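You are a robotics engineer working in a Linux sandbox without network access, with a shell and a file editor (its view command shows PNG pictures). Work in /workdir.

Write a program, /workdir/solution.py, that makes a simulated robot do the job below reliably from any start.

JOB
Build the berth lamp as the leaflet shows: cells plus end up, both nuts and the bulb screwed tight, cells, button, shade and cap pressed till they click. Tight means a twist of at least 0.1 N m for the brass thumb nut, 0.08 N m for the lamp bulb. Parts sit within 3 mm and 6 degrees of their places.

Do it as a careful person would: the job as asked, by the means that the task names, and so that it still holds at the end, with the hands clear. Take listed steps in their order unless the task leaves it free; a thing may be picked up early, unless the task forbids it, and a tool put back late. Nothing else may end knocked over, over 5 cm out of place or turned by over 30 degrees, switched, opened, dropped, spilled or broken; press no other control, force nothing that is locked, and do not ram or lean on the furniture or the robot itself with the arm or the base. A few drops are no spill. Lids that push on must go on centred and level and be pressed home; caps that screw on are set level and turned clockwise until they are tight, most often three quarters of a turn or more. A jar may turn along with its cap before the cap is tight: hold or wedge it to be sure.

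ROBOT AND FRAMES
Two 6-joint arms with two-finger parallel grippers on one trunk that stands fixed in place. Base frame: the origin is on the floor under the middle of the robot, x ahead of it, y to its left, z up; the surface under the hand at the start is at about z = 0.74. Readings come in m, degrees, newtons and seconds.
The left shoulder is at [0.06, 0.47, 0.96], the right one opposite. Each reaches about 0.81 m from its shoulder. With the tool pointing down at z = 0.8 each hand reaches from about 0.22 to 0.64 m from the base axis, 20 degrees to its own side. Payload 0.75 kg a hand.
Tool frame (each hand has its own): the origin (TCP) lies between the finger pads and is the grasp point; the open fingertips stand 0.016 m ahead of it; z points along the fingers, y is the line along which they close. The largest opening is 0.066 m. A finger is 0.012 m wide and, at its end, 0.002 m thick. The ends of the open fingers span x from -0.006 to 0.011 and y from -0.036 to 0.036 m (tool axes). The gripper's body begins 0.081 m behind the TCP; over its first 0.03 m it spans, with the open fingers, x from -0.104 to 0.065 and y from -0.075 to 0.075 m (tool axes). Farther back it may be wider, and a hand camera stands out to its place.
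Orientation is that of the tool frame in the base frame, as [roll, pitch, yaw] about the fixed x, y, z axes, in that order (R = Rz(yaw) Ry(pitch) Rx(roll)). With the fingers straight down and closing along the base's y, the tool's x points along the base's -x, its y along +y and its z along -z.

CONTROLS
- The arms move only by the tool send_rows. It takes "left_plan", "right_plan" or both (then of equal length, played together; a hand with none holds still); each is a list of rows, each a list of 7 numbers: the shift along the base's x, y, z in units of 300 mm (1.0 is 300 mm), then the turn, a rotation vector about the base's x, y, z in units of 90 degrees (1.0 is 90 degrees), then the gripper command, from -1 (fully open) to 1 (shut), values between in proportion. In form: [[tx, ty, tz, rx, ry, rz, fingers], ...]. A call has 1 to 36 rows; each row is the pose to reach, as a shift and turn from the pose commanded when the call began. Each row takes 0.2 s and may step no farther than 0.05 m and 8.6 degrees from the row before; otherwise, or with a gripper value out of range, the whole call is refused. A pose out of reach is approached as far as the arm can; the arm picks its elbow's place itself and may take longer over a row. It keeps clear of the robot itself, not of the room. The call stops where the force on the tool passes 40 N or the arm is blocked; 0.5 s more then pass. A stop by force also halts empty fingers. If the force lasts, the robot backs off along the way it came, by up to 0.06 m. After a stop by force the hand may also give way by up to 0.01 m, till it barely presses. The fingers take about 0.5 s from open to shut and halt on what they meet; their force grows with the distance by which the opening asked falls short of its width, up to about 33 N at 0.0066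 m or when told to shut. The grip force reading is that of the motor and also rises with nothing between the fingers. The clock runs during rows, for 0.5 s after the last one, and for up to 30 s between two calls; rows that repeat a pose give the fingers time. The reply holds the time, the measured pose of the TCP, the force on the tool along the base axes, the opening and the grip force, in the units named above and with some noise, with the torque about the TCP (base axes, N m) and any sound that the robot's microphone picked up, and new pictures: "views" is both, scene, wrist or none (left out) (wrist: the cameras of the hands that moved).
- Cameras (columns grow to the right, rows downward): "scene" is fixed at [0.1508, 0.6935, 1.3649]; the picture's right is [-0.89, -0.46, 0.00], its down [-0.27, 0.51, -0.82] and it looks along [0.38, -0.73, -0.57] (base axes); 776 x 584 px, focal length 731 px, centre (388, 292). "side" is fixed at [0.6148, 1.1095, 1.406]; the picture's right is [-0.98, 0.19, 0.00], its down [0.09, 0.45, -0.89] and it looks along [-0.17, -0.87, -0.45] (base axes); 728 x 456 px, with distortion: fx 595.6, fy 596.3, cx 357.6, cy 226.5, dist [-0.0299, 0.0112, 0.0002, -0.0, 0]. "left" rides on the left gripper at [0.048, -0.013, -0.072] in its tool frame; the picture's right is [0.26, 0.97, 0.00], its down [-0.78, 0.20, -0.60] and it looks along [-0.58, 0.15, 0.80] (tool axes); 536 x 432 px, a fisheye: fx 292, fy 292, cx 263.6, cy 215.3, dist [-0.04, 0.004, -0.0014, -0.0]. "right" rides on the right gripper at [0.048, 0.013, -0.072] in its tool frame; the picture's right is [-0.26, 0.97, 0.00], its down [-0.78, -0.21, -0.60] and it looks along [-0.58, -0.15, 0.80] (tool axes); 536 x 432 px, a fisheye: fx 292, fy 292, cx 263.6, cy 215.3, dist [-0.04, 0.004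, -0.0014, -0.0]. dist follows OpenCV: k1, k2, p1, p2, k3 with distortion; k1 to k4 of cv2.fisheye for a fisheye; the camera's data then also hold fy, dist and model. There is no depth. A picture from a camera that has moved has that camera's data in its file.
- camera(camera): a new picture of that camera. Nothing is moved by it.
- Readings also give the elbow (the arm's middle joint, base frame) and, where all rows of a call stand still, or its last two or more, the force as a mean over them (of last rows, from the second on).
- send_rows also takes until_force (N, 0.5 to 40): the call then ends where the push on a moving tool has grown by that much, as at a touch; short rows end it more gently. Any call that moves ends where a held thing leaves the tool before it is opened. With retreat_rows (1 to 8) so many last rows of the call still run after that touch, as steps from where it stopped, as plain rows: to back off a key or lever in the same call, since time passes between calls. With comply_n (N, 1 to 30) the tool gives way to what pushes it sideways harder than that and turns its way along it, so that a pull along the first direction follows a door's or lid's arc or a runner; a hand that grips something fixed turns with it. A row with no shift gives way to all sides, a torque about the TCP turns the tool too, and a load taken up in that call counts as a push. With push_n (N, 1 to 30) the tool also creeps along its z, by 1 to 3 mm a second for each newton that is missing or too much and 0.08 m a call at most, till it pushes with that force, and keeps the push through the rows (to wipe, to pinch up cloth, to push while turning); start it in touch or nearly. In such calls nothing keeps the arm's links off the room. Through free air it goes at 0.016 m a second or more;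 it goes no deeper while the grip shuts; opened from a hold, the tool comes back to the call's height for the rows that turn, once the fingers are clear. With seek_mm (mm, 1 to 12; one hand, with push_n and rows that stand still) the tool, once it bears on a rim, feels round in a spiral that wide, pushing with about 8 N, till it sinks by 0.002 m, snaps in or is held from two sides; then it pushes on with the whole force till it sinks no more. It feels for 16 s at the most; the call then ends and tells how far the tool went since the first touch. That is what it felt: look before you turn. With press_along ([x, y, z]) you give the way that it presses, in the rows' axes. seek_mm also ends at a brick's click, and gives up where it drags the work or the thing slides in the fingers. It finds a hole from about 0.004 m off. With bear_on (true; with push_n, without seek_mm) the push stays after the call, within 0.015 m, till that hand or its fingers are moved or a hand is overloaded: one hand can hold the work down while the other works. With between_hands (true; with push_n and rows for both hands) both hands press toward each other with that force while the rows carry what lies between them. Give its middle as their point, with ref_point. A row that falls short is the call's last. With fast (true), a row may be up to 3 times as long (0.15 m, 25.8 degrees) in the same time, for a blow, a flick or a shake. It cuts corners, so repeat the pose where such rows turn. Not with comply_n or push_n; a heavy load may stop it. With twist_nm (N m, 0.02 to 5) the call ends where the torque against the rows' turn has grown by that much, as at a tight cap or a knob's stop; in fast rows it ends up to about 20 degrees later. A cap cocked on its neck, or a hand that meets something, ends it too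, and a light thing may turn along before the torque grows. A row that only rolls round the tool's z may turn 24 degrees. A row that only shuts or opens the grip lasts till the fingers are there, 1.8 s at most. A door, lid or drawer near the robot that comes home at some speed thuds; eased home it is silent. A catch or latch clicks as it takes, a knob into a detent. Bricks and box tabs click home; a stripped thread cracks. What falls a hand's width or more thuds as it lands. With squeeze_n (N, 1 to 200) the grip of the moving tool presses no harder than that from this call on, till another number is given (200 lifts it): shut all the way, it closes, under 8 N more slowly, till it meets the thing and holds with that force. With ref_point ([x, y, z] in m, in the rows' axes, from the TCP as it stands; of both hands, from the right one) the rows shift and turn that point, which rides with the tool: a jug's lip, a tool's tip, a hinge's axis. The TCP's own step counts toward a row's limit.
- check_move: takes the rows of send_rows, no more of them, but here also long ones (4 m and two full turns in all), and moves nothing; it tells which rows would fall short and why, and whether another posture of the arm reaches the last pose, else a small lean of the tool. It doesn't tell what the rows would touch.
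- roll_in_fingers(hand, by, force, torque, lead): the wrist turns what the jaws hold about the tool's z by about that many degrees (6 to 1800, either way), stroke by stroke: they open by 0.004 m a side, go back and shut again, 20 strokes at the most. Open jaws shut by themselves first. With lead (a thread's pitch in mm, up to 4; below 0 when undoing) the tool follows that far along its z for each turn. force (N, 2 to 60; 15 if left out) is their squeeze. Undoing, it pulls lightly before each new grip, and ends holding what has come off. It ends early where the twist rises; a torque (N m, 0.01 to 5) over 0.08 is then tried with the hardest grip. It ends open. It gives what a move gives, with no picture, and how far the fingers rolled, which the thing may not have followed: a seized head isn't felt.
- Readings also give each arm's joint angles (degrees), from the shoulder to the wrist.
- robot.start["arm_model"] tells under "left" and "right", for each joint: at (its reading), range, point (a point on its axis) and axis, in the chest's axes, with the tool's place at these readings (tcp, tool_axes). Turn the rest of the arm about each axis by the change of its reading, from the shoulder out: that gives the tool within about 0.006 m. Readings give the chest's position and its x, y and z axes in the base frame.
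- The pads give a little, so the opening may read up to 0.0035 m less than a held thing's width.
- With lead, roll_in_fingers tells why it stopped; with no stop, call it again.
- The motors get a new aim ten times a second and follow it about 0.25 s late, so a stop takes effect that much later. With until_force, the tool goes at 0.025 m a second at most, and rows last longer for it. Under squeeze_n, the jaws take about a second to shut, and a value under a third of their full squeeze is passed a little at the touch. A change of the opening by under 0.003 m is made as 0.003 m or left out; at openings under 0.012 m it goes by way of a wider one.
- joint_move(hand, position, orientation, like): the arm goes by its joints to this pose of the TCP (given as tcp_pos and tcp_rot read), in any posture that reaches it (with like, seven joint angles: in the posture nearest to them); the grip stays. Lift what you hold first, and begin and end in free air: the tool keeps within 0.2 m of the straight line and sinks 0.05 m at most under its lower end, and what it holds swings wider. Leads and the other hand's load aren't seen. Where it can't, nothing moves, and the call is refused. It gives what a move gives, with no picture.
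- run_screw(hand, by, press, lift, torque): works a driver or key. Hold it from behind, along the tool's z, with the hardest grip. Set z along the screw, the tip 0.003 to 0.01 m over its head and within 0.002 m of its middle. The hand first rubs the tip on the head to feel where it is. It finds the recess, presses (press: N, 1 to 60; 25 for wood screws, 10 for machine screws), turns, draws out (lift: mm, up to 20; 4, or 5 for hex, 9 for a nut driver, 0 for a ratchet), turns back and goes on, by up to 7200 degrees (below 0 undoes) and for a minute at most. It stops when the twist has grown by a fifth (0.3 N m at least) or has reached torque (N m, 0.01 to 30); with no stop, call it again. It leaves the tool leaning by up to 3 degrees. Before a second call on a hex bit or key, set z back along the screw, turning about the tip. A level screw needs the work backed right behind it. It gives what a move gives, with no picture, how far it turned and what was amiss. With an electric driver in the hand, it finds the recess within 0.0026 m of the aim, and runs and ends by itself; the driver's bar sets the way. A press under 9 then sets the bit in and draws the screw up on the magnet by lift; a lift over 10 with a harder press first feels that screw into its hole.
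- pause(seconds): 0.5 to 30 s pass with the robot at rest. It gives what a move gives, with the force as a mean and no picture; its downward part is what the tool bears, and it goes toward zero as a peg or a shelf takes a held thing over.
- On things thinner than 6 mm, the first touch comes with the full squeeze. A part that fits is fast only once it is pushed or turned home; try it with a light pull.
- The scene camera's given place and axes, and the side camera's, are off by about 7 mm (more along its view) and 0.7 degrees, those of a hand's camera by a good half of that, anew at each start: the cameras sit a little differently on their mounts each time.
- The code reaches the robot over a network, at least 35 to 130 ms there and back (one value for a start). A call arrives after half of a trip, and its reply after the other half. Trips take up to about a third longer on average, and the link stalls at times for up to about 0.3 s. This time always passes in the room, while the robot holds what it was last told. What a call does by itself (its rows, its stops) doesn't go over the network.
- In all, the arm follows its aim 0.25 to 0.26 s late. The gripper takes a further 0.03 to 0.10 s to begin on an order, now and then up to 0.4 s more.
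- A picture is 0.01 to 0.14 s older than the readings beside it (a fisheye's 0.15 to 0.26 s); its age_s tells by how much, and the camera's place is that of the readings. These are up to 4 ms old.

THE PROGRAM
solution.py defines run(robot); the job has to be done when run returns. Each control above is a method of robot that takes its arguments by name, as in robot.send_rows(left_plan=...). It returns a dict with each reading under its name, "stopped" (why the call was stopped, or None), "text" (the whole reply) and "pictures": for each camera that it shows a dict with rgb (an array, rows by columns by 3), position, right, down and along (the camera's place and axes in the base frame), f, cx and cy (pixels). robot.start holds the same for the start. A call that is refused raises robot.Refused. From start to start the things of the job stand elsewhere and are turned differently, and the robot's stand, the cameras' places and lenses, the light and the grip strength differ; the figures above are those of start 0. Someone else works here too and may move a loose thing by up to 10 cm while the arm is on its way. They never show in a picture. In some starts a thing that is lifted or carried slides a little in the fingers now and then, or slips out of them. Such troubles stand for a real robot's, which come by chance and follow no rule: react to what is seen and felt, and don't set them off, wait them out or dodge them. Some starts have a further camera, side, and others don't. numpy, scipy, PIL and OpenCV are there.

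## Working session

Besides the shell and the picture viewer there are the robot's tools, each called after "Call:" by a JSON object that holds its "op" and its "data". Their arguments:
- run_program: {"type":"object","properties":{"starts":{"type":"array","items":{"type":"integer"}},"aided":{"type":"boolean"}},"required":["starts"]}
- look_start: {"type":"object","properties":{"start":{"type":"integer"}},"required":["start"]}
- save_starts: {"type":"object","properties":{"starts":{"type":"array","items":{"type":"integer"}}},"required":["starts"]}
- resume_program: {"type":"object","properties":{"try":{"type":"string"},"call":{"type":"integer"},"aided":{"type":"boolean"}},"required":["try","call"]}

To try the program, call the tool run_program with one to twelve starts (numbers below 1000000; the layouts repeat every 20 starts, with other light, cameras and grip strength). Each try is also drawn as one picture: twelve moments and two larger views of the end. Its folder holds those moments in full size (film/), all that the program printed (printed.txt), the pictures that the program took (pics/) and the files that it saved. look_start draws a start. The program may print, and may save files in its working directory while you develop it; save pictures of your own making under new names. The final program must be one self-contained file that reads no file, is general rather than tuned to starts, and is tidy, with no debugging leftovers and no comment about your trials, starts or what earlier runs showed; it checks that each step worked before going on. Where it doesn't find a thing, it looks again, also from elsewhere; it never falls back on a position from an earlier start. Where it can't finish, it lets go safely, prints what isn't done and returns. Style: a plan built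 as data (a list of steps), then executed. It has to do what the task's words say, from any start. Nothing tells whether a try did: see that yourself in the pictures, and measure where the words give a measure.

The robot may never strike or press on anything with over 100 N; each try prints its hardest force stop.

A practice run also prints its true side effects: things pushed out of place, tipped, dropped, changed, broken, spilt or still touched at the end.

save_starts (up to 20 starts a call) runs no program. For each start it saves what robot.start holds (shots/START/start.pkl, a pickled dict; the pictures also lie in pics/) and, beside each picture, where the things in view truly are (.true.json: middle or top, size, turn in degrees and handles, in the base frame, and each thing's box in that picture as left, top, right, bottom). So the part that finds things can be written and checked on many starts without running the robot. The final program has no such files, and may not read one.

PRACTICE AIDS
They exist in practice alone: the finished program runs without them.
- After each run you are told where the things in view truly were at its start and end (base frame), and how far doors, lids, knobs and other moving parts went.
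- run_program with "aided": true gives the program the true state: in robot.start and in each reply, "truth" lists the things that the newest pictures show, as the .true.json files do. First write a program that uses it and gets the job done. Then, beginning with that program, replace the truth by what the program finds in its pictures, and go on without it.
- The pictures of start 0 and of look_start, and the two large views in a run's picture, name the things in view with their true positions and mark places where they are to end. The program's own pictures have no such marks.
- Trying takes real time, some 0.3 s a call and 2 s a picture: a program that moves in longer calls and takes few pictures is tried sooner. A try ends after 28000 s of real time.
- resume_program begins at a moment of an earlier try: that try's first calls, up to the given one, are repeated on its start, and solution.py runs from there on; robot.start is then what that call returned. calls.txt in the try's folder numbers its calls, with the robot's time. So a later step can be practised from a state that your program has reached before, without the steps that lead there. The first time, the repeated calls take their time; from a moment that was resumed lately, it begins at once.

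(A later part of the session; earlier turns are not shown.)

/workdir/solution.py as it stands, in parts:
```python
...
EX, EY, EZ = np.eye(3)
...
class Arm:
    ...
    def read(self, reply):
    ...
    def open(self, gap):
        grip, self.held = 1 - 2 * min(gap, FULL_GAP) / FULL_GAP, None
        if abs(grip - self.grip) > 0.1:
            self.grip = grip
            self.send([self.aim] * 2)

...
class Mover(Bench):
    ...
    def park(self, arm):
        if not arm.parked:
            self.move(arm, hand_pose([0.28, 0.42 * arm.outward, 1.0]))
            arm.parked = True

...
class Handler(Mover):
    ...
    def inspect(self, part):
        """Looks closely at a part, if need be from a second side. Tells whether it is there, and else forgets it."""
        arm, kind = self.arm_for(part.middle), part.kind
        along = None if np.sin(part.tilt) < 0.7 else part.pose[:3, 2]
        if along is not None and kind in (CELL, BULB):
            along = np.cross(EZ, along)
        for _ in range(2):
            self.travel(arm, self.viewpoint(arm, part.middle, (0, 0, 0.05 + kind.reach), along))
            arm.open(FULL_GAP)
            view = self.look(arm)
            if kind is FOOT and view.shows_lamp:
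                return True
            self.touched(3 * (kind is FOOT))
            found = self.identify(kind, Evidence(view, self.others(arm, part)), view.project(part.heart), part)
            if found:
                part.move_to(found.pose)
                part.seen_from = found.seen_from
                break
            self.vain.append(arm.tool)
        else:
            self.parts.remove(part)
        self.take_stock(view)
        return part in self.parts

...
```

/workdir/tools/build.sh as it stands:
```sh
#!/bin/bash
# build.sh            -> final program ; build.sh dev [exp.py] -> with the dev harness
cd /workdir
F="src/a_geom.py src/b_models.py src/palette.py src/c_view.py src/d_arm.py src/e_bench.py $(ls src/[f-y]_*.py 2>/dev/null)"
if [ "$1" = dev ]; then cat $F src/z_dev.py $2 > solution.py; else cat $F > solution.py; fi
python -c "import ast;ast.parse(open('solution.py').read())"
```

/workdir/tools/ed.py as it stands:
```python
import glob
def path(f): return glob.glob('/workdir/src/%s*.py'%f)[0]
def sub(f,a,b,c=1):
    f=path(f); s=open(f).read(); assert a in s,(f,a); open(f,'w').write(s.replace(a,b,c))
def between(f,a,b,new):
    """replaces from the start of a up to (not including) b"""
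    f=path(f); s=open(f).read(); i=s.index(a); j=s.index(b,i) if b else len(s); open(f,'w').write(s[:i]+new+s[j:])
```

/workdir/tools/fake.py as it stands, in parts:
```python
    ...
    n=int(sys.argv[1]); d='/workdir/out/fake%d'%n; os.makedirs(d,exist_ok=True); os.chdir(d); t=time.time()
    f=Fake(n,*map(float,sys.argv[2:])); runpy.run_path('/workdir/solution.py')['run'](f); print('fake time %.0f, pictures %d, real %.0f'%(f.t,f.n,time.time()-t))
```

```bash
cd /workdir; export OPENBLAS_NUM_THREADS=1; cat > /tmp/e.py <<'E'
exec(open('/workdir/tools/ed.py').read())
sub('g','''            along = np.cross(EZ, along)
        for _ in range(2):
''','''            along = np.cross(EZ, along)
        self.park(arm.partner)
        for _ in range(2):
''')
E
python /tmp/e.py; tools/build.sh; awk 'length>120{print FILENAME": "FNR}' solution.py; wc -l solution.py; python - <<'E'
import ast,re,collections
s=open('/workdir/solution.py').read(); t=ast.parse(s)
words=collections.Counter(re.findall(r'[A-Za-z_]\w*',re.sub(r'"""(.|\n)*?"""','',s)))
names=set()
for n in ast.walk(t):
    if isinstance(n,(ast.FunctionDef,ast.ClassDef)): names.add(n.name)
    if isinstance(n,ast.Name) and isinstance(n.ctx,ast.Store): names.add(n.id)
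    if isinstance(n,ast.Attribute) and isinstance(n.ctx,ast.Store): names.add(n.attr)
    if isinstance(n,ast.arg): names.add(n.arg)
    if isinstance(n,ast.alias): names.add(n.asname or n.name)
print([n for n in names if words[n]<2 and not n.startswith('__')])
print(re.findall(r'.*(?:open\(["\']|truth|pickle|start \d|TODO|debug).*',s))
E
(python tools/fake.py 15 > /tmp/a.txt 2>&1 & python tools/fake.py 7 > /tmp/b.txt 2>&1; wait); tail -n 8 /tmp/a.txt /tmp/b.txt | cut -c1-160; sed -n 1,113p src/b_models.py
```

```text
2270 solution.py
['run']
[]
==> /tmp/a.txt <==
The lamp is built.
fake time 984, pictures 120, real 79

==> /tmp/b.txt <==
The lamp is built.
fake time 876, pictures 109, real 71


# ---------------------------------------------------------------- models (mm)

TABLE_Z, BOARD_Z = 0.740, 0.752
TABLE = [block(640, 1100, -30, -12, MAT, (-180, 0)), *[block(110, 290, -30, -12, MAT, (195, y)) for y in (-405, 405)]]
RACK_HOLES = [(-80, 124), (-80, 160), (-80, 196)]
RING = (-80, -125)
BOARD_SIZE = np.array([0.25, 0.6])
BOARD_MODEL = [block(250, 600, -12, -0.4, WOOD), block(238.8, 589, -1, 0, GREY),
               block(26, 100, 0, 14, WOOD, RACK_HOLES[1], [rod(7.6, 3, 14, WOOD, hole) for hole in RACK_HOLES]),
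               rod(15, 0, 13.5, WOOD, RING, [rod(7.5, 1, 13.5, WOOD, RING)])]

WELLS = [(26, 0), (0, 0), (-26, 0)]
POSTS = [(0, 40), (0, -40)]
PIN = (-77, 0)
FOOT_MODEL = [Lathe([(59, 0), (61.8, 2.5), (61.8, 16.8), (60.8, 18)], BLUE),
              rod(60.8, 18, 23.2, BLUE, bores=[rod(56.7, 18.05, 23.2, BLUE)]), rod(56.71, 17, 18.06, BLUE),
              block(36.5, 35, 0, 15.8, BLUE, (-73.25, 0)), rod(2.1, 15.8, 28, DARK, PIN),
              block(72, 20, 18, 26.2, DARK, bores=[rod(7.15, 18.2, 26.2, HOLE, well) for well in WELLS]),
              *[rod(4.66, 18, 58.8, BRASS, post) for post in POSTS],
              *[rod(2.5, 58.8, 72.8, BRASS, post) for post in POSTS]]

PLATE_MODEL = [prism([(a * x, b * y) for x, y in ((12, 48), (38, 12)) for a in (-1, 1) for b in (-1, 1)], 0, 2.8, GREEN,
                     [rod(3.1, 0, 2.8, HOLE, post) for post in POSTS]),
               rod(10.45, 2.8, 16.9, WHITE, bores=[rod(7.1, 4, 16.9, HOLE)])]
CELL_MODEL = [rod(6.95, 0, 0.3, STEEL), rod(6.95, 0.3, 37.6, GREEN), rod(6.95, 37.6, 48.1, LABEL),
              rod(6.95, 48.1, 48.4, STEEL), rod(2.7, 48.4, 50.2, STEEL)]
NUT_MODEL = [rod(7.2, 0, 3.6, BRASS, bores=[rod(2.7, 0, 3.6, HOLE)]),
             Lathe([(7.9, 3.6), (8.9, 4), (8.9, 21.7), (8.1, 24)], BRASS, bores=[rod(2.7, 3.6, 24, HOLE)])]
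BULB_MODEL = [rod(6.75, 0, 15.4, STEEL),
              Lathe([(7.1, 15.4), (12.5, 21.5), (12.5, 45.1), (10.4, 49.9), (8.8, 52.6)], CREAM)]
BUTTON_MODEL = [Lathe([(9.9, 0), (9.9, 14.7), (9.2, 16)], DARK)]
SHADE_MODEL = [Lathe([(56, 0), (56, 81.5), (50.3, 95.6), (36.6, 105.7), (21, 110)], WHITE),
               rod(21, 110, 126, WHITE, bores=[rod(17.8, 111, 126, HOLE)])]
CAP_MODEL = [Lathe([(24.9, 0), (24.9, 15.2), (15, 19), (1, 21)], BLUE)]


def finger(sign):
    """A finger with its inner edge at y = 0: the wedge, and the knuckle that hides things from the camera."""
    wedge = [(-1.3, 0.08, 16.3), (8.8, 0.08, 16.3), (-1.3, 1.43, 16.3), (8.8, 1.43, 16.3),
             (15.4, 3.44, -18.7), (15.4, 18.3, -18.7), (-26.2, 6.9, -54.7), (-26.2, 16, -54.7)]
    side = [(15, -17), (22, -21), (29, -27), (33, -37), (31, -47), (27, -81), (-24, -81), (-24, -55)]
    knuckle = [(x, y, z) for x, z in side for y in (0.096 * (16 - max(z, -55)), 27)]
    return [Hull([(x, sign * y, z) for x, y, z in corners], colour)
            for corners, colour in ((wedge, DARK), (knuckle, ANY))]


TIP = np.array([3.5, 0, 16.3]) * MM
FINGERS = {sign: finger(sign) for sign in (1, -1)}


def fingers(gap):
    return [solid.moved(sign * gap / 2 * EY) for sign in FINGERS for solid in FINGERS[sign]]


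PALM = [block(50, 150, -110, -81, ANY), block(70, 76, -215, -110, ANY),
        Hull([(x, y, z) for x, z in ((25, -95), (40, -72), (58, -72), (65, -85), (50, -110)) for y in (-26, 26)], ANY),
        Hull([(x, y, z) for x, z in ((-25, -110), (-62, -79), (-104, -95), (-96, -125), (-55, -135))
              for y in (-22, 22)], ANY)]

PLATFORM = [block(400, 1400, 0, 835, ANY)]
CLOTHS = [Hull([(x, y, z) for x, y0, z in ((5, 420, -12), (70, 385, -12), (230, 385, -12), (60, 440, 135),
                                           (200, 440, 135)) for y in (y0, 600)], ANY),
          block(160, 200, -12, 70, ANY, (100, -510))]
LEAFLET = [Hull([(x + t, y, z) for x, z in ((0, 0), (151.5, 262.4)) for y in (-210, 210) for t in (0, 3)], WHITE)]
LEAFLET_STAND = [Hull([(x, y, z) for x, z in ((0, 0), (151.5, 262.4), (200, 0)) for y in (-210, 210)], ANY)]


class Kind:
    """A sort of part: its model, the material that gives it away, and the least signs of it that are believed.

    The signs are the share of its edges that a picture shows, and the mean evidence of its colours there.
    A round part looks the same when turned about its axis; one that tumbles may lie on its side or its top.
    It is gripped across its width, at one of the heights and with the fingertips one of the depths beyond (mm).
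    It is pressed with shut fingers on its very top, unless top gives another height and the opening there.
    """

    def __init__(self, name, solids, colour, signs, width=0, heights=(), depths=(), top=(),
                 is_round=True, tumbles=False):
        self.name, self.solids, self.colour, (self.least_edges, self.least_colour) = name, solids, colour, signs
        self.width, self.heights, self.depths = width * MM, np.array(heights) * MM, np.array(depths) * MM
        self.is_round, self.tumbles = is_round, tumbles
        bulk = max(solids, key=lambda solid: solid.reach)
        self.skin, self.heart = skin(solids, bulk.reach / 4), bulk.centre
        self.height = self.skin[:, 2].max()
        self.rim = np.linalg.norm(self.skin[self.skin[:, 2] < 0.1 * MM, :2], axis=1).max()
        self.top = np.array(top) * MM if top else (self.height, 0)
        self.middle = EZ * (self.skin[:, 2].min() + self.height) / 2
        self.reach = np.linalg.norm(self.skin - self.middle, axis=1).max()

    def attitudes(self, count):
        """The ways in which it may rest, at count headings."""
        headings = about(2, np.arange(count) * 2 * np.pi / count)
        upright = [np.eye(3)] if self.is_round else list(headings)
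        return upright + ([about(1, np.pi), *(headings @ about(1, np.pi / 2))] if self.tumbles else [])

    def resting(self, attitude, x, y, floor):
        """Its pose with its middle above x, y and its lowest point on a floor."""
        offset = attitude @ self.middle
        return pose([x - offset[0], y - offset[1], floor - (self.skin @ attitude[2]).min()], attitude)


BOARD = Kind('parts board', BOARD_MODEL, GREY, (0.2, 0), is_round=False)
FOOT = Kind('lamp foot', FOOT_MODEL, BLUE, (0.3, 0.8), 20.8, is_round=False)
PLATE = Kind('contact plate', PLATE_MODEL, GREEN, (0.3, 0.7), 20.9, [11], [5, 3], is_round=False)
CAP = Kind('shade cap', CAP_MODEL, BLUE, (0.3, 1.2), 49.8, [9], [5, 3])
SHADE = Kind('lamp shade', SHADE_MODEL, WHITE, (0.3, 0.1), 42, [120], [5], top=(109, 50))
BULB = Kind('lamp bulb', BULB_MODEL, CREAM, (0.3, 0.5), 25, [36], [8, 5], tumbles=True)
CELL = Kind('cell', CELL_MODEL, GREEN, (0.25, 0.25), 13.9, [42, 34, 25], [7, 4.5, 3], tumbles=True)
BUTTON = Kind('button', BUTTON_MODEL, DARK, (0.5, 0.2), 19.4, [10], [5, 3], tumbles=True)
NUT = Kind('thumb nut', NUT_MODEL, BRASS, (0.28, 0.35), 17.6, [16, 12], [7, 4], tumbles=True)
STOCK = [FOOT, PLATE, CAP, SHADE, BULB, CELL, CELL, CELL, BUTTON, NUT, NUT]
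```

```bash
cd /workdir; ls -la; wc -l solution.py; md5sum solution.py; ls runs | tail -20; head -50 solution.py
```

```text
total 160
drwxr-xr-x 11 agent agent   4096 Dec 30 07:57 .
drwxr-xr-x 22 root  root    4096 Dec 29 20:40 ..
drwxr-xr-x  2 agent agent   4096 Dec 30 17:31 exp
drwxr-xr-x  3 agent agent   4096 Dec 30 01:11 old
drwxr-xr-x 22 agent agent   4096 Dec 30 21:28 out
drwxr-xr-x  2 agent agent   4096 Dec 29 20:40 pics
drwxr-xr-x 96 agent agent   4096 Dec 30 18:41 runs
drwxr-xr-x 42 agent agent   4096 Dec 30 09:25 shots
-rw-r--r--  1 agent agent 113540 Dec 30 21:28 solution.py
drwxr-xr-x  2 agent agent   4096 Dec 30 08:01 src
drwxr-xr-x  3 agent agent   4096 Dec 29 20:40 start0
drwxr-xr-x  2 agent agent   4096 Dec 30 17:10 tools
2270 solution.py
f34647714a6d3d740c0c8aa0ec416a6c  solution.py
028_start66
028_start71
028_start75
028_start76
028_start79
029_start63
030_start60
030_start64
030_start67
030_start69
030_start73
030_start74
030_start77
030_start78
030_start83
030_start88
030_start90
030_start95
031_start78
032_start78
"""Builds the berth lamp with two arms, guided by pictures and by touch.

Every part has a solid model. Fitting the models' edges to the pictures tells where the
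parts are, and also where the hands truly are, which the motors report only roughly.
"""
import contextlib
import copy
import functools
import itertools

import cv2
import numpy as np
from scipy.linalg import block_diag
from scipy.spatial import ConvexHull
from scipy.spatial.transform import Rotation

MM = 0.001
DEG = np.pi / 180
EX, EY, EZ = np.eye(3)


# ---------------------------------------------------------------- poses

def unit(v):
    v = np.asarray(v, float)
    return v / (np.linalg.norm(v, axis=-1, keepdims=True) + 1e-12)


def norm(v):
    return float(np.linalg.norm(v))


def turn(vector):
    return cv2.Rodrigues(np.asarray(vector, float))[0]


def turn_vector(matrix):
    sine = (matrix - matrix.T)[[2, 0, 1], [1, 2, 0]] / 2
    cosine = (np.trace(matrix) - 1) / 2
    if cosine < -0.9:
        return Rotation.from_matrix(matrix).as_rotvec()
    return sine * (np.arctan2(norm(sine), cosine) / (norm(sine) + 1e-30))


def angle_between(a, b):
    return float(np.arccos(np.clip(unit(a) @ unit(b), -1, 1)))


def heading(angle):
    return np.array([np.cos(angle), np.sin(angle), 0.0])
```

Call:
{"op": "run_program", "data": {"starts": [100,101,102,103,104,105,106,107,108,109,110,111], "aided": false}}

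```text
start 100: the program ran to its end; ended at 1706 s after 982 calls; force stops 0; side effects: none; picture: runs/033_start100/film.png
truly, at the start (base frame, m): contact plate middle [0.593, 0.14, 0.76], turned -78.0 degrees; green cell middle [0.498, 0.324, 0.747], turned -95.0 degrees; green cell middle [0.473, 0.14, 0.78], turned -90.0 degrees; green cell middle [0.375, 0.057, 0.747], turned 47.0 degrees; brass thumb nut middle [0.436, 0.301, 0.749], turned 21.0 degrees; brass thumb nut middle [0.56, 0.246, 0.761], turned -124.0 degrees; lamp bulb middle [0.416, -0.329, 0.752], turned 140.0 degrees; dimmer button middle [0.415, -0.153, 0.748], turned 69.0 degrees; lamp shade middle [0.598, -0.17, 0.815], turned -90.0 degrees; shade cap middle [0.44, -0.256, 0.762], turned 103.0 degrees; lamp foot middle [0.533, -0.02, 0.789], turned -90.0 degrees; lamp parts board middle [0.553, -0.02, 0.753], turned -90.0 degrees
truly, at the end (base frame, m): contact plate middle [0.337, 0.022, 0.808], turned -93.0 degrees; green cell middle [0.31, 0.024, 0.773], turned 99.0 degrees; green cell middle [0.362, 0.021, 0.773], turned -94.0 degrees; green cell middle [0.336, 0.022, 0.773], turned -139.0 degrees; brass thumb nut middle [0.338, 0.062, 0.814], turned 147.0 degrees; brass thumb nut middle [0.335, -0.017, 0.814], turned 143.0 degrees; lamp bulb middle [0.337, 0.022, 0.831], turned -79.0 degrees; dimmer button middle [0.259, 0.026, 0.766], turned -109.0 degrees; lamp shade middle [0.336, 0.022, 0.821], turned -125.0 degrees; shade cap middle [0.336, 0.022, 0.885], turned 65.0 degrees; red t-shirt middle [0.675, 0.437, 0.781], its own corners (two of the hem, then the upper outer ends) [[0.77, 0.446, 0.743], [0.665, 0.418, 0.742], [0.756, 0.567, 0.752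], [0.745, 0.378, 0.741]], the middle of its top edge [0.566, 0.47, 0.745], 12% lying open
While fitting the left nut: the hand met something above the thumb nut.
The lamp is built.

start 101: the program ran to its end; ended at 1812 s after 1093 calls; force stops 0; side effects: none; picture: runs/033_start101/film.png
truly, at the start (base frame, m): contact plate middle [0.593, 0.19, 0.76], turned -78.0 degrees; green cell middle [0.526, 0.288, 0.759], turned -2.0 degrees; green cell middle [0.473, 0.19, 0.78], turned -90.0 degrees; green cell middle [0.411, 0.092, 0.747], turned -158.0 degrees; brass thumb nut middle [0.454, 0.366, 0.749], turned 154.0 degrees; brass thumb nut middle [0.659, 0.306, 0.761], turned -163.0 degrees; lamp bulb middle [0.45, -0.225, 0.764], turned 133.0 degrees; dimmer button middle [0.394, -0.165, 0.748], turned 81.0 degrees; lamp shade middle [0.598, -0.12, 0.815], turned -90.0 degrees; shade cap middle [0.463, -0.302, 0.75], turned 94.0 degrees; lamp foot middle [0.533, 0.03, 0.789], turned -90.0 degrees; lamp parts board middle [0.553, 0.03, 0.753], turned -90.0 degrees
truly, at the end (base frame, m): contact plate middle [0.313, 0.024, 0.808], turned -97.0 degrees; green cell middle [0.287, 0.028, 0.773], turned 88.0 degrees; green cell middle [0.313, 0.024, 0.773], turned -45.0 degrees; green cell middle [0.339, 0.021, 0.773], turned -160.0 degrees; brass thumb nut middle [0.318, 0.064, 0.814], turned -12.0 degrees; brass thumb nut middle [0.308, -0.015, 0.814], turned 89.0 degrees; lamp bulb middle [0.313, 0.024, 0.831], turned 69.0 degrees; dimmer button middle [0.237, 0.034, 0.766], turned 104.0 degrees; lamp shade middle [0.313, 0.024, 0.821], turned 3.0 degrees; shade cap middle [0.313, 0.024, 0.885], turned -123.0 degrees
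The lamp is built.

start 102: the program ran to its end; ended at 1918 s after 1109 calls; force stops 0; side effects: none; picture: runs/033_start102/film.png
truly, at the start (base frame, m): contact plate middle [0.593, 0.19, 0.76], turned -78.0 degrees; green cell middle [0.48, 0.397, 0.747], turned -57.0 degrees; green cell middle [0.41, 0.185, 0.747], turned 3.0 degrees; green cell middle [0.396, 0.139, 0.747], turned -52.0 degrees; brass thumb nut middle [0.474, 0.296, 0.761], turned -70.0 degrees; brass thumb nut middle [0.571, 0.314, 0.761], turned -29.0 degrees; lamp bulb middle [0.545, -0.315, 0.752], turned -8.0 degrees; dimmer button middle [0.39, -0.205, 0.748], turned -180.0 degrees; lamp shade middle [0.598, -0.12, 0.815], turned -90.0 degrees; shade cap middle [0.434, -0.113, 0.762], turned 62.0 degrees; lamp foot middle [0.533, 0.03, 0.789], turned -90.0 degrees; lamp parts board middle [0.553, 0.03, 0.753], turned -90.0 degrees
truly, at the end (base frame, m): contact plate middle [0.332, 0.017, 0.808], turned -90.0 degrees; green cell middle [0.305, 0.018, 0.773], turned 166.0 degrees; green cell middle [0.331, 0.018, 0.773], turned 125.0 degrees; green cell middle [0.357, 0.018, 0.774], turned 89.0 degrees; brass thumb nut middle [0.331, 0.058, 0.814], turned -172.0 degrees; brass thumb nut middle [0.332, -0.022, 0.814], turned 120.0 degrees; lamp bulb middle [0.332, 0.017, 0.831], turned 95.0 degrees; dimmer button middle [0.254, 0.018, 0.766], turned 102.0 degrees; lamp shade middle [0.331, 0.018, 0.821], turned -139.0 degrees; shade cap middle [0.331, 0.018, 0.885], turned 122.0 degrees
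While fitting the middle cell: the hand met something above the cell.
While fitting the contact plate: the contact plate is no longer where it was.
While fitting the button: the hand met something above the button.
The lamp is built.

start 103: the program ran to its end; ended at 1707 s after 1002 calls; force stops 0; side effects: none; picture: runs/033_start103/film.png
truly, at the start (base frame, m): contact plate middle [0.593, 0.14, 0.76], turned -78.0 degrees; green cell middle [0.489, 0.31, 0.747], turned 8.0 degrees; green cell middle [0.473, 0.14, 0.78], turned -90.0 degrees; green cell middle [0.4, 0.017, 0.747], turned -92.0 degrees; brass thumb nut middle [0.439, 0.267, 0.761], turned -37.0 degrees; brass thumb nut middle [0.617, 0.255, 0.761], turned 55.0 degrees; lamp bulb middle [0.574, -0.299, 0.764], turned -58.0 degrees; dimmer button middle [0.52, -0.374, 0.748], turned 57.0 degrees; lamp shade middle [0.635, -0.186, 0.815], turned 179.0 degrees; shade cap middle [0.465, -0.332, 0.759], turned 96.0 degrees; lamp foot middle [0.533, -0.02, 0.789], turned -90.0 degrees; lamp parts board middle [0.553, -0.02, 0.753], turned -90.0 degrees
truly, at the end (base frame, m): contact plate middle [0.33, 0.018, 0.808], turned -93.0 degrees; green cell middle [0.303, 0.019, 0.773], turned 96.0 degrees; green cell middle [0.355, 0.017, 0.773], turned 164.0 degrees; green cell middle [0.329, 0.018, 0.773], turned -88.0 degrees; brass thumb nut middle [0.331, 0.058, 0.814], turned 170.0 degrees; brass thumb nut middle [0.327, -0.022, 0.814], turned 95.0 degrees; lamp bulb middle [0.33, 0.018, 0.831], turned 96.0 degrees; dimmer button middle [0.252, 0.021, 0.766], turned -122.0 degrees; lamp shade middle [0.329, 0.018, 0.821], turned 153.0 degrees; shade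 cap middle [0.329, 0.018, 0.885], turned -173.0 degrees
The lamp is built.

start 104: the program ran to its end; ended at 1851 s after 1080 calls; force stops 0; side effects: none; picture: runs/033_start104/film.png
truly, at the start (base frame, m): contact plate middle [0.593, 0.19, 0.76], turned -78.0 degrees; green cell middle [0.462, 0.257, 0.759], turned 63.0 degrees; green cell middle [0.5, 0.18, 0.759], turned 5.0 degrees; green cell middle [0.511, 0.125, 0.759], turned 61.0 degrees; brass thumb nut middle [0.525, 0.346, 0.752], turned 84.0 degrees; brass thumb nut middle [0.589, 0.377, 0.749], turned -96.0 degrees; lamp bulb middle [0.404, -0.206, 0.752], turned 72.0 degrees; dimmer button middle [0.433, -0.288, 0.748], turned 130.0 degrees; lamp shade middle [0.599, -0.161, 0.815], turned 165.0 degrees; shade cap middle [0.396, -0.091, 0.75], turned -9.0 degrees; lamp foot middle [0.533, 0.03, 0.789], turned -90.0 degrees; lamp parts board middle [0.553, 0.03, 0.753], turned -90.0 degrees
truly, at the end (base frame, m): contact plate middle [0.332, 0.008, 0.808], turned -95.0 degrees; green cell middle [0.306, 0.011, 0.773], turned 76.0 degrees; green cell middle [0.358, 0.006, 0.773], turned 26.0 degrees; green cell middle [0.332, 0.009, 0.773], turned -106.0 degrees; brass thumb nut middle [0.335, 0.049, 0.814], turned -111.0 degrees; brass thumb nut middle [0.328, -0.031, 0.814], turned -127.0 degrees; lamp bulb middle [0.332, 0.008, 0.831], turned 93.0 degrees; dimmer button middle [0.255, 0.015, 0.766], turned 7.0 degrees; lamp shade middle [0.332, 0.009, 0.821], turned 120.0 degrees; shade cap middle [0.332, 0.009, 0.885], turned 176.0 degrees; red t-shirt middle [0.676, 0.487, 0.783], its own corners (two of the hem, then the upper outer ends)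 [[0.77, 0.496, 0.744], [0.666, 0.468, 0.742], [0.757, 0.616, 0.752], [0.745, 0.428, 0.741]], the middle of its top edge [0.566, 0.52, 0.745], 12% lying open
While fitting the far cell: the hand met something above the cell.
The lamp is built.

start 105: the program ran to its end; ended at 1722 s after 1003 calls; force stops 0; side effects: none; picture: runs/033_start105/film.png
truly, at the start (base frame, m): contact plate middle [0.593, 0.19, 0.76], turned -78.0 degrees; green cell middle [0.503, 0.271, 0.759], turned -66.0 degrees; green cell middle [0.473, 0.19, 0.78], turned -90.0 degrees; green cell middle [0.382, 0.077, 0.747], turned -105.0 degrees; brass thumb nut middle [0.456, 0.345, 0.752], turned 110.0 degrees; brass thumb nut middle [0.66, 0.328, 0.761], turned -45.0 degrees; lamp bulb middle [0.618, -0.347, 0.753], turned -55.0 degrees; dimmer button middle [0.391, -0.08, 0.748], turned -28.0 degrees; lamp shade middle [0.58, -0.149, 0.815], turned -104.0 degrees; shade cap middle [0.457, -0.24, 0.762], turned -34.0 degrees; lamp foot middle [0.533, 0.03, 0.789], turned -90.0 degrees; lamp parts board middle [0.553, 0.03, 0.753], turned -90.0 degrees
truly, at the end (base frame, m): contact plate middle [0.353, 0.016, 0.808], turned -94.0 degrees; green cell middle [0.326, 0.019, 0.774], turned 48.0 degrees; green cell middle [0.352, 0.017, 0.773], turned 9.0 degrees; green cell middle [0.378, 0.015, 0.773], turned -77.0 degrees; brass thumb nut middle [0.354, 0.057, 0.814], turned -101.0 degrees; brass thumb nut middle [0.349, -0.023, 0.814], turned -38.0 degrees; lamp bulb middle [0.353, 0.016, 0.831], turned -17.0 degrees; dimmer button middle [0.275, 0.022, 0.766], turned 139.0 degrees; lamp shade middle [0.352, 0.017, 0.821], turned -120.0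 degrees; shade cap middle [0.352, 0.017, 0.885], turned -78.0 degrees; red t-shirt middle [0.676, 0.487, 0.784], its own corners (two of the hem, then the upper outer ends) [[0.77, 0.496, 0.743], [0.666, 0.468, 0.742], [0.757, 0.616, 0.752], [0.745, 0.428, 0.741]], the middle of its top edge [0.566, 0.52, 0.745], 12% lying open; blue shorts middle [0.674, -0.501, 0.773], its own corners (two of the hem, then the upper outer ends) [[0.72, -0.511, 0.741], [0.711, -0.381, 0.741], [0.606, -0.382, 0.746], [0.581, -0.531, 0.742]], the middle of its top edge [0.654, -0.425, 0.741], 18% lying open
The lamp is built.

start 106: the program ran to its end; ended at 1853 s after 1061 calls; force stops 0; side effects: none; picture: runs/033_start106/film.png
truly, at the start (base frame, m): contact plate middle [0.593, 0.09, 0.76], turned -78.0 degrees; green cell middle [0.493, 0.273, 0.747], turned -16.0 degrees; green cell middle [0.392, 0.08, 0.747], turned 101.0 degrees; green cell middle [0.405, -0.032, 0.747], turned 45.0 degrees; brass thumb nut middle [0.449, 0.219, 0.761], turned 23.0 degrees; brass thumb nut middle [0.629, 0.194, 0.761], turned -43.0 degrees; lamp bulb middle [0.512, -0.287, 0.764], turned -27.0 degrees; dimmer button middle [0.54, -0.333, 0.76], turned -33.0 degrees; lamp shade middle [0.598, -0.22, 0.815], turned -90.0 degrees; shade cap middle [0.525, -0.386, 0.758], turned 0.0 degrees; lamp foot middle [0.533, -0.07, 0.789], turned -90.0 degrees; lamp parts board middle [0.553, -0.07, 0.753], turned -90.0 degrees
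truly, at the end (base frame, m): contact plate middle [0.331, 0.013, 0.808], turned -88.0 degrees; green cell middle [0.305, 0.013, 0.773], turned 126.0 degrees; green cell middle [0.357, 0.015, 0.773], turned 155.0 degrees; green cell middle [0.331, 0.014, 0.774], turned -30.0 degrees; brass thumb nut middle [0.33, 0.054, 0.814], turned -101.0 degrees; brass thumb nut middle [0.332, -0.026, 0.814], turned -149.0 degrees; lamp bulb middle [0.331, 0.013, 0.831], turned -47.0 degrees; dimmer button middle [0.254, 0.012, 0.766], turned 123.0 degrees; lamp shade middle [0.331, 0.014, 0.821], turned -123.0 degrees; shade cap middle [0.331, 0.014, 0.885], turned 92.0 degrees; red t-shirt middle [0.676, 0.388, 0.784], its own corners (two of the hem, then the upper outer ends) [[0.77, 0.396, 0.743], [0.665, 0.369, 0.742], [0.756, 0.517, 0.752], [0.745, 0.328, 0.741]], the middle of its top edge [0.566, 0.42, 0.745], 12% lying open
The lamp is built.

start 107: the program ran to its end; ended at 2227 s after 904 calls; force stops 5, the hardest at 60 N; side effects: none; picture: runs/033_start107/film.png
truly, at the start (base frame, m): contact plate middle [0.593, 0.19, 0.76], turned -78.0 degrees; green cell middle [0.499, 0.356, 0.747], turned -34.0 degrees; green cell middle [0.473, 0.19, 0.78], turned -90.0 degrees; green cell middle [0.473, 0.154, 0.78], turned -90.0 degrees; brass thumb nut middle [0.44, 0.298, 0.761], turned 23.0 degrees; brass thumb nut middle [0.621, 0.31, 0.761], turned -55.0 degrees; lamp bulb middle [0.451, -0.117, 0.764], turned -72.0 degrees; dimmer button middle [0.413, -0.227, 0.748], turned 52.0 degrees; lamp shade middle [0.617, -0.142, 0.815], turned 18.0 degrees; shade cap middle [0.491, -0.311, 0.75], turned 147.0 degrees; lamp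 foot middle [0.533, 0.03, 0.789], turned -90.0 degrees; lamp parts board middle [0.553, 0.03, 0.753], turned -90.0 degrees
truly, at the end (base frame, m): contact plate middle [0.593, 0.19, 0.76], turned -78.0 degrees; green cell middle [0.335, 0.031, 0.773], turned -109.0 degrees; green cell middle [0.331, 0.002, 0.765], turned -132.0 degrees; green cell middle [0.36, 0.024, 0.774], turned -72.0 degrees; brass thumb nut middle [0.441, 0.296, 0.761], turned -62.0 degrees; brass thumb nut middle [0.62, 0.31, 0.761], turned -142.0 degrees; lamp bulb middle [0.449, -0.117, 0.765], turned -161.0 degrees; dimmer button middle [0.413, -0.227, 0.748], turned 52.0 degrees; lamp shade middle [0.617, -0.142, 0.815], turned 18.0 degrees; shade cap middle [0.491, -0.311, 0.75], turned 147.0 degrees; red t-shirt middle [0.676, 0.487, 0.784], its own corners (two of the hem, then the upper outer ends) [[0.77, 0.496, 0.743], [0.666, 0.468, 0.742], [0.757, 0.616, 0.752], [0.745, 0.428, 0.741]], the middle of its top edge [0.566, 0.52, 0.745], 12% lying open
truly, parts that move: brown carton right bottom flap turns from 90 (shut) to 0 (open) degrees: -0 at the start, -0 to -0 on the way, -0 at the end
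While fitting the middle cell: the middle cell did not click.
While fitting the middle cell: the cell is no longer where it was.
While fitting the near cell: no cell was found.
While fitting the near cell: no cell was found.
While fitting the near cell: no cell was found.
While fitting the near cell: no cell was found.
While fitting the near cell: no cell was found.
While fitting the near cell: no cell was found.
While fitting the near cell: no cell was found.
While fitting the near cell: no cell was found.
While fitting the near cell: no cell was found.
While fitting the near cell: no cell was found.
Not done: fitting the near cell, fitting the contact plate, fitting the left nut, fitting the right nut, fitting the bulb, fitting the button, fitting the shade, fitting the cap.

start 108: the program ran to its end; ended at 1739 s after 993 calls; force stops 0; side effects: none; picture: runs/033_start108/film.png
truly, at the start (base frame, m): contact plate middle [0.593, 0.14, 0.76], turned -78.0 degrees; green cell middle [0.492, 0.303, 0.747], turned -96.0 degrees; green cell middle [0.405, 0.114, 0.753], turned 143.0 degrees; green cell middle [0.383, 0.008, 0.747], turned -137.0 degrees; brass thumb nut middle [0.411, 0.282, 0.752], turned 156.0 degrees; brass thumb nut middle [0.563, 0.244, 0.761], turned -97.0 degrees; lamp bulb middle [0.4, -0.14, 0.752], turned -161.0 degrees; dimmer button middle [0.504, -0.354, 0.748], turned 77.0 degrees; lamp shade middle [0.604, -0.192, 0.815], turned 8.0 degrees; shade cap middle [0.433, -0.194, 0.762], turned 87.0 degrees; lamp foot middle [0.533, -0.02, 0.789], turned -90.0 degrees; lamp parts board middle [0.553, -0.02, 0.753], turned -90.0 degrees
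truly, at the end (base frame, m): contact plate middle [0.324, 0.009, 0.808], turned -96.0 degrees; green cell middle [0.297, 0.012, 0.773], turned -124.0 degrees; green cell middle [0.323, 0.01, 0.773], turned 129.0 degrees; green cell middle [0.349, 0.008, 0.774], turned -111.0 degrees; brass thumb nut middle [0.327, 0.05, 0.814], turned -135.0 degrees; brass thumb nut middle [0.32, -0.03, 0.814], turned 129.0 degrees; lamp bulb middle [0.324, 0.009, 0.831], turned -65.0 degrees; dimmer button middle [0.247, 0.017, 0.766], turned -58.0 degrees; lamp shade middle [0.323, 0.01, 0.821], turned -32.0 degrees; shade cap middle [0.323, 0.01, 0.885], turned -21.0 degrees; red tape gun middle [0.457, 0.719, 0.769], turned 10.0 degrees
The lamp is built.

start 109: the program ran to its end; ended at 2743 s after 1351 calls; force stops 1, the hardest at 43 N; side effects: none; picture: runs/033_start109/film.png
truly, at the start (base frame, m): contact plate middle [0.593, 0.19, 0.76], turned -78.0 degrees; green cell middle [0.494, 0.28, 0.759], turned -89.0 degrees; green cell middle [0.473, 0.19, 0.78], turned -90.0 degrees; green cell middle [0.448, 0.126, 0.759], turned 79.0 degrees; brass thumb nut middle [0.504, 0.237, 0.761], turned -88.0 degrees; brass thumb nut middle [0.623, 0.317, 0.761], turned -103.0 degrees; lamp bulb middle [0.466, -0.313, 0.752], turned 100.0 degrees; dimmer button middle [0.379, -0.136, 0.748], turned 141.0 degrees; lamp shade middle [0.598, -0.12, 0.815], turned -90.0 degrees; shade cap middle [0.387, -0.221, 0.75], turned 175.0 degrees; lamp foot middle [0.533, 0.03, 0.789], turned -90.0 degrees; lamp parts board middle [0.553, 0.03, 0.753], turned -90.0 degrees
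truly, at the end (base frame, m): contact plate middle [0.331, 0.014, 0.808], turned -92.0 degrees; green cell middle [0.304, 0.015, 0.773], turned 109.0 degrees; green cell middle [0.356, 0.014, 0.773], turned -136.0 degrees; green cell middle [0.33, 0.014, 0.773], turned 57.0 degrees; brass thumb nut middle [0.331, 0.054, 0.814], turned 143.0 degrees; brass thumb nut middle [0.329, -0.026, 0.814], turned 124.0 degrees; lamp bulb middle [0.331, 0.014, 0.831], turned -97.0 degrees; dimmer button middle [0.285, 0.003, 0.768], turned 98.0 degrees; lamp shade middle [0.598, -0.12, 0.815], turned -90.0 degrees; shade cap middle [0.387, -0.221, 0.75], turned 175.0 degrees
While fitting the button: the button did not click.
While fitting the button: no button was found.
While fitting the button: no button was found.
While fitting the button: no button was found.
While fitting the button: no button was found.
While fitting the button: no button was found.
While fitting the button: no button was found.
While fitting the button: no button was found.
While fitting the button: no button was found.
While fitting the button: no button was found.
Not done: fitting the button, fitting the shade, fitting the cap.

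start 110: the program ran to its end; ended at 1830 s after 1059 calls; force stops 0; side effects: none; picture: runs/033_start110/film.png
truly, at the start (base frame, m): contact plate middle [0.593, 0.09, 0.76], turned -78.0 degrees; green cell middle [0.519, 0.184, 0.759], turned -38.0 degrees; green cell middle [0.473, 0.09, 0.78], turned -90.0 degrees; green cell middle [0.451, 0.052, 0.759], turned 7.0 degrees; brass thumb nut middle [0.481, 0.167, 0.761], turned -107.0 degrees; brass thumb nut middle [0.677, 0.177, 0.761], turned -62.0 degrees; lamp bulb middle [0.488, -0.257, 0.765], turned -109.0 degrees; dimmer button middle [0.399, -0.304, 0.748], turned -26.0 degrees; lamp shade middle [0.609, -0.25, 0.815], turned -113.0 degrees; shade cap middle [0.4, -0.166, 0.75], turned 118.0 degrees; lamp foot middle [0.533, -0.07, 0.789], turned -90.0 degrees; lamp parts board middle [0.553, -0.07, 0.753], turned -90.0 degrees
truly, at the end (base frame, m): contact plate middle [0.321, 0.015, 0.808], turned -95.0 degrees; green cell middle [0.294, 0.017, 0.773], turned 74.0 degrees; green cell middle [0.346, 0.013, 0.773], turned -80.0 degrees; green cell middle [0.32, 0.015, 0.773], turned 24.0 degrees; brass thumb nut middle [0.324, 0.055, 0.814], turned -41.0 degrees; brass thumb nut middle [0.317, -0.025, 0.814], turned 106.0 degrees; lamp bulb middle [0.321, 0.015, 0.831], turned -78.0 degrees; dimmer button middle [0.244, 0.022, 0.766], turned 155.0 degrees; lamp shade middle [0.32, 0.015, 0.821], turned -142.0 degrees; shade cap middle [0.32, 0.015, 0.885], turned 159.0 degrees; red tape gun middle [0.457, 0.669, 0.769], turned 10.0 degrees
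The lamp is built.

start 111: the program ran to its end; ended at 1856 s after 1117 calls; force stops 0; side effects: none; picture: runs/033_start111/film.png
truly, at the start (base frame, m): contact plate middle [0.593, 0.19, 0.76], turned -78.0 degrees; green cell middle [0.47, 0.323, 0.759], turned -83.0 degrees; green cell middle [0.473, 0.19, 0.78], turned -90.0 degrees; green cell middle [0.367, 0.135, 0.747], turned 137.0 degrees; brass thumb nut middle [0.41, 0.285, 0.749], turned -85.0 degrees; brass thumb nut middle [0.695, 0.302, 0.752], turned 8.0 degrees; lamp bulb middle [0.547, -0.234, 0.765], turned -111.0 degrees; dimmer button middle [0.406, -0.255, 0.75], turned 108.0 degrees; lamp shade middle [0.566, -0.119, 0.815], turned 89.0 degrees; shade cap middle [0.443, -0.311, 0.75], turned 17.0 degrees; lamp foot middle [0.533, 0.03, 0.789], turned -90.0 degrees; lamp parts board middle [0.553, 0.03, 0.753], turned -90.0 degrees; red t-shirt middle [0.676, 0.487, 0.784], its own corners (two of the hem, then the upper outer ends) [[0.77, 0.496, 0.743], [0.666, 0.468, 0.742], [0.757, 0.616, 0.752], [0.745, 0.428, 0.741]], the middle of its top edge [0.566, 0.52, 0.745], 12% lying open
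truly, at the end (base frame, m): contact plate middle [0.331, 0.016, 0.808], turned -98.0 degrees; green cell middle [0.305, 0.02, 0.773], turned 118.0 degrees; green cell middle [0.356, 0.013, 0.774], turned 133.0 degrees; green cell middle [0.33, 0.017, 0.773], turned -109.0 degrees; brass thumb nut middle [0.325, -0.023, 0.814], turned 160.0 degrees; brass thumb nut middle [0.336, 0.056, 0.814], turned -78.0 degrees; lamp bulb middle [0.331, 0.016, 0.831], turned -76.0 degrees; dimmer button middle [0.254, 0.027, 0.766], turned 133.0 degrees; lamp shade middle [0.33, 0.017, 0.821], turned 47.0 degrees; shade cap middle [0.33, 0.017, 0.885], turned -65.0 degrees
While fitting the near cell: the cell slipped out of the fingers.
The lamp is built.
```

```bash
cd /workdir; ls runs/033_start107 runs/033_start107/film; ls runs/033_start107/pics | wc -l; wc -l runs/033_start107/calls.txt; wc -l src/*; ls tools exp
```

```text
runs/033_start107:
calls.txt
film
film.png
pics
printed.txt
solution.py

runs/033_start107/film:
00_0s.png
01_61s.png
02_117s.png
03_215s.png
04_338s.png
05_520s.png
06_767s.png
07_952s.png
08_1174s.png
09_1529s.png
10_1885s.png
11_2227s.png
430
904 runs/033_start107/calls.txt
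   338 src/a_geom.py
   113 src/b_models.py
   279 src/c_view.py
   377 src/d_arm.py
   387 src/e_bench.py
   227 src/f_plan.py
   254 src/g_skills.py
   271 src/h_main.py
    24 src/palette.py
   179 src/z_dev.py
  2449 total
exp:
e10.py
e11.py
e12.py
e13.py
e14.py
e15.py
e16.py
e17.py
e18.py
e2.py
e3.py
e4.py
e5.py
e6.py
e7.py
e8.py
e9.py

tools:
an1.py
an10.py
an11.py
an12.py
an13.py
an14.py
an2.py
an3.py
an4.py
an5.py
an6.py
an7.py
an8.py
an9.py
brass.py
btn.py
build.sh
bundle.py
cands.py
cands10.py
cands11.py
cands2.py
cands3.py
cands4.py
cands5.py
cands6.py
cands7.py
cands8.py
cands9.py
cellcol.py
closeups.py
crop.py
det.py
det0.py
det1.py
dev.py
ed.py
fake.py
fake_hooks.py
far.py
fits.py
fits2.py
fk1.py
flip.py
idn.py
kin0.py
lib.py
load1.py
miss.py
mont.py
mounts.py
nut2.py
odds.py
ortho.py
own.py
own2.py
pal.py
pal1.py
pal2.py
pal3.py
pal4.py
ph2.py
phant.py
putcost.py
qs.py
reach.py
reall.py
relook.py
reseq.py
score.sh
shade1.py
shape.py
sur.py
sur2.py
sur3.py
sur4.py
t1.py
tips.py
track.py
tune.py
txt.py
zoom.py
```

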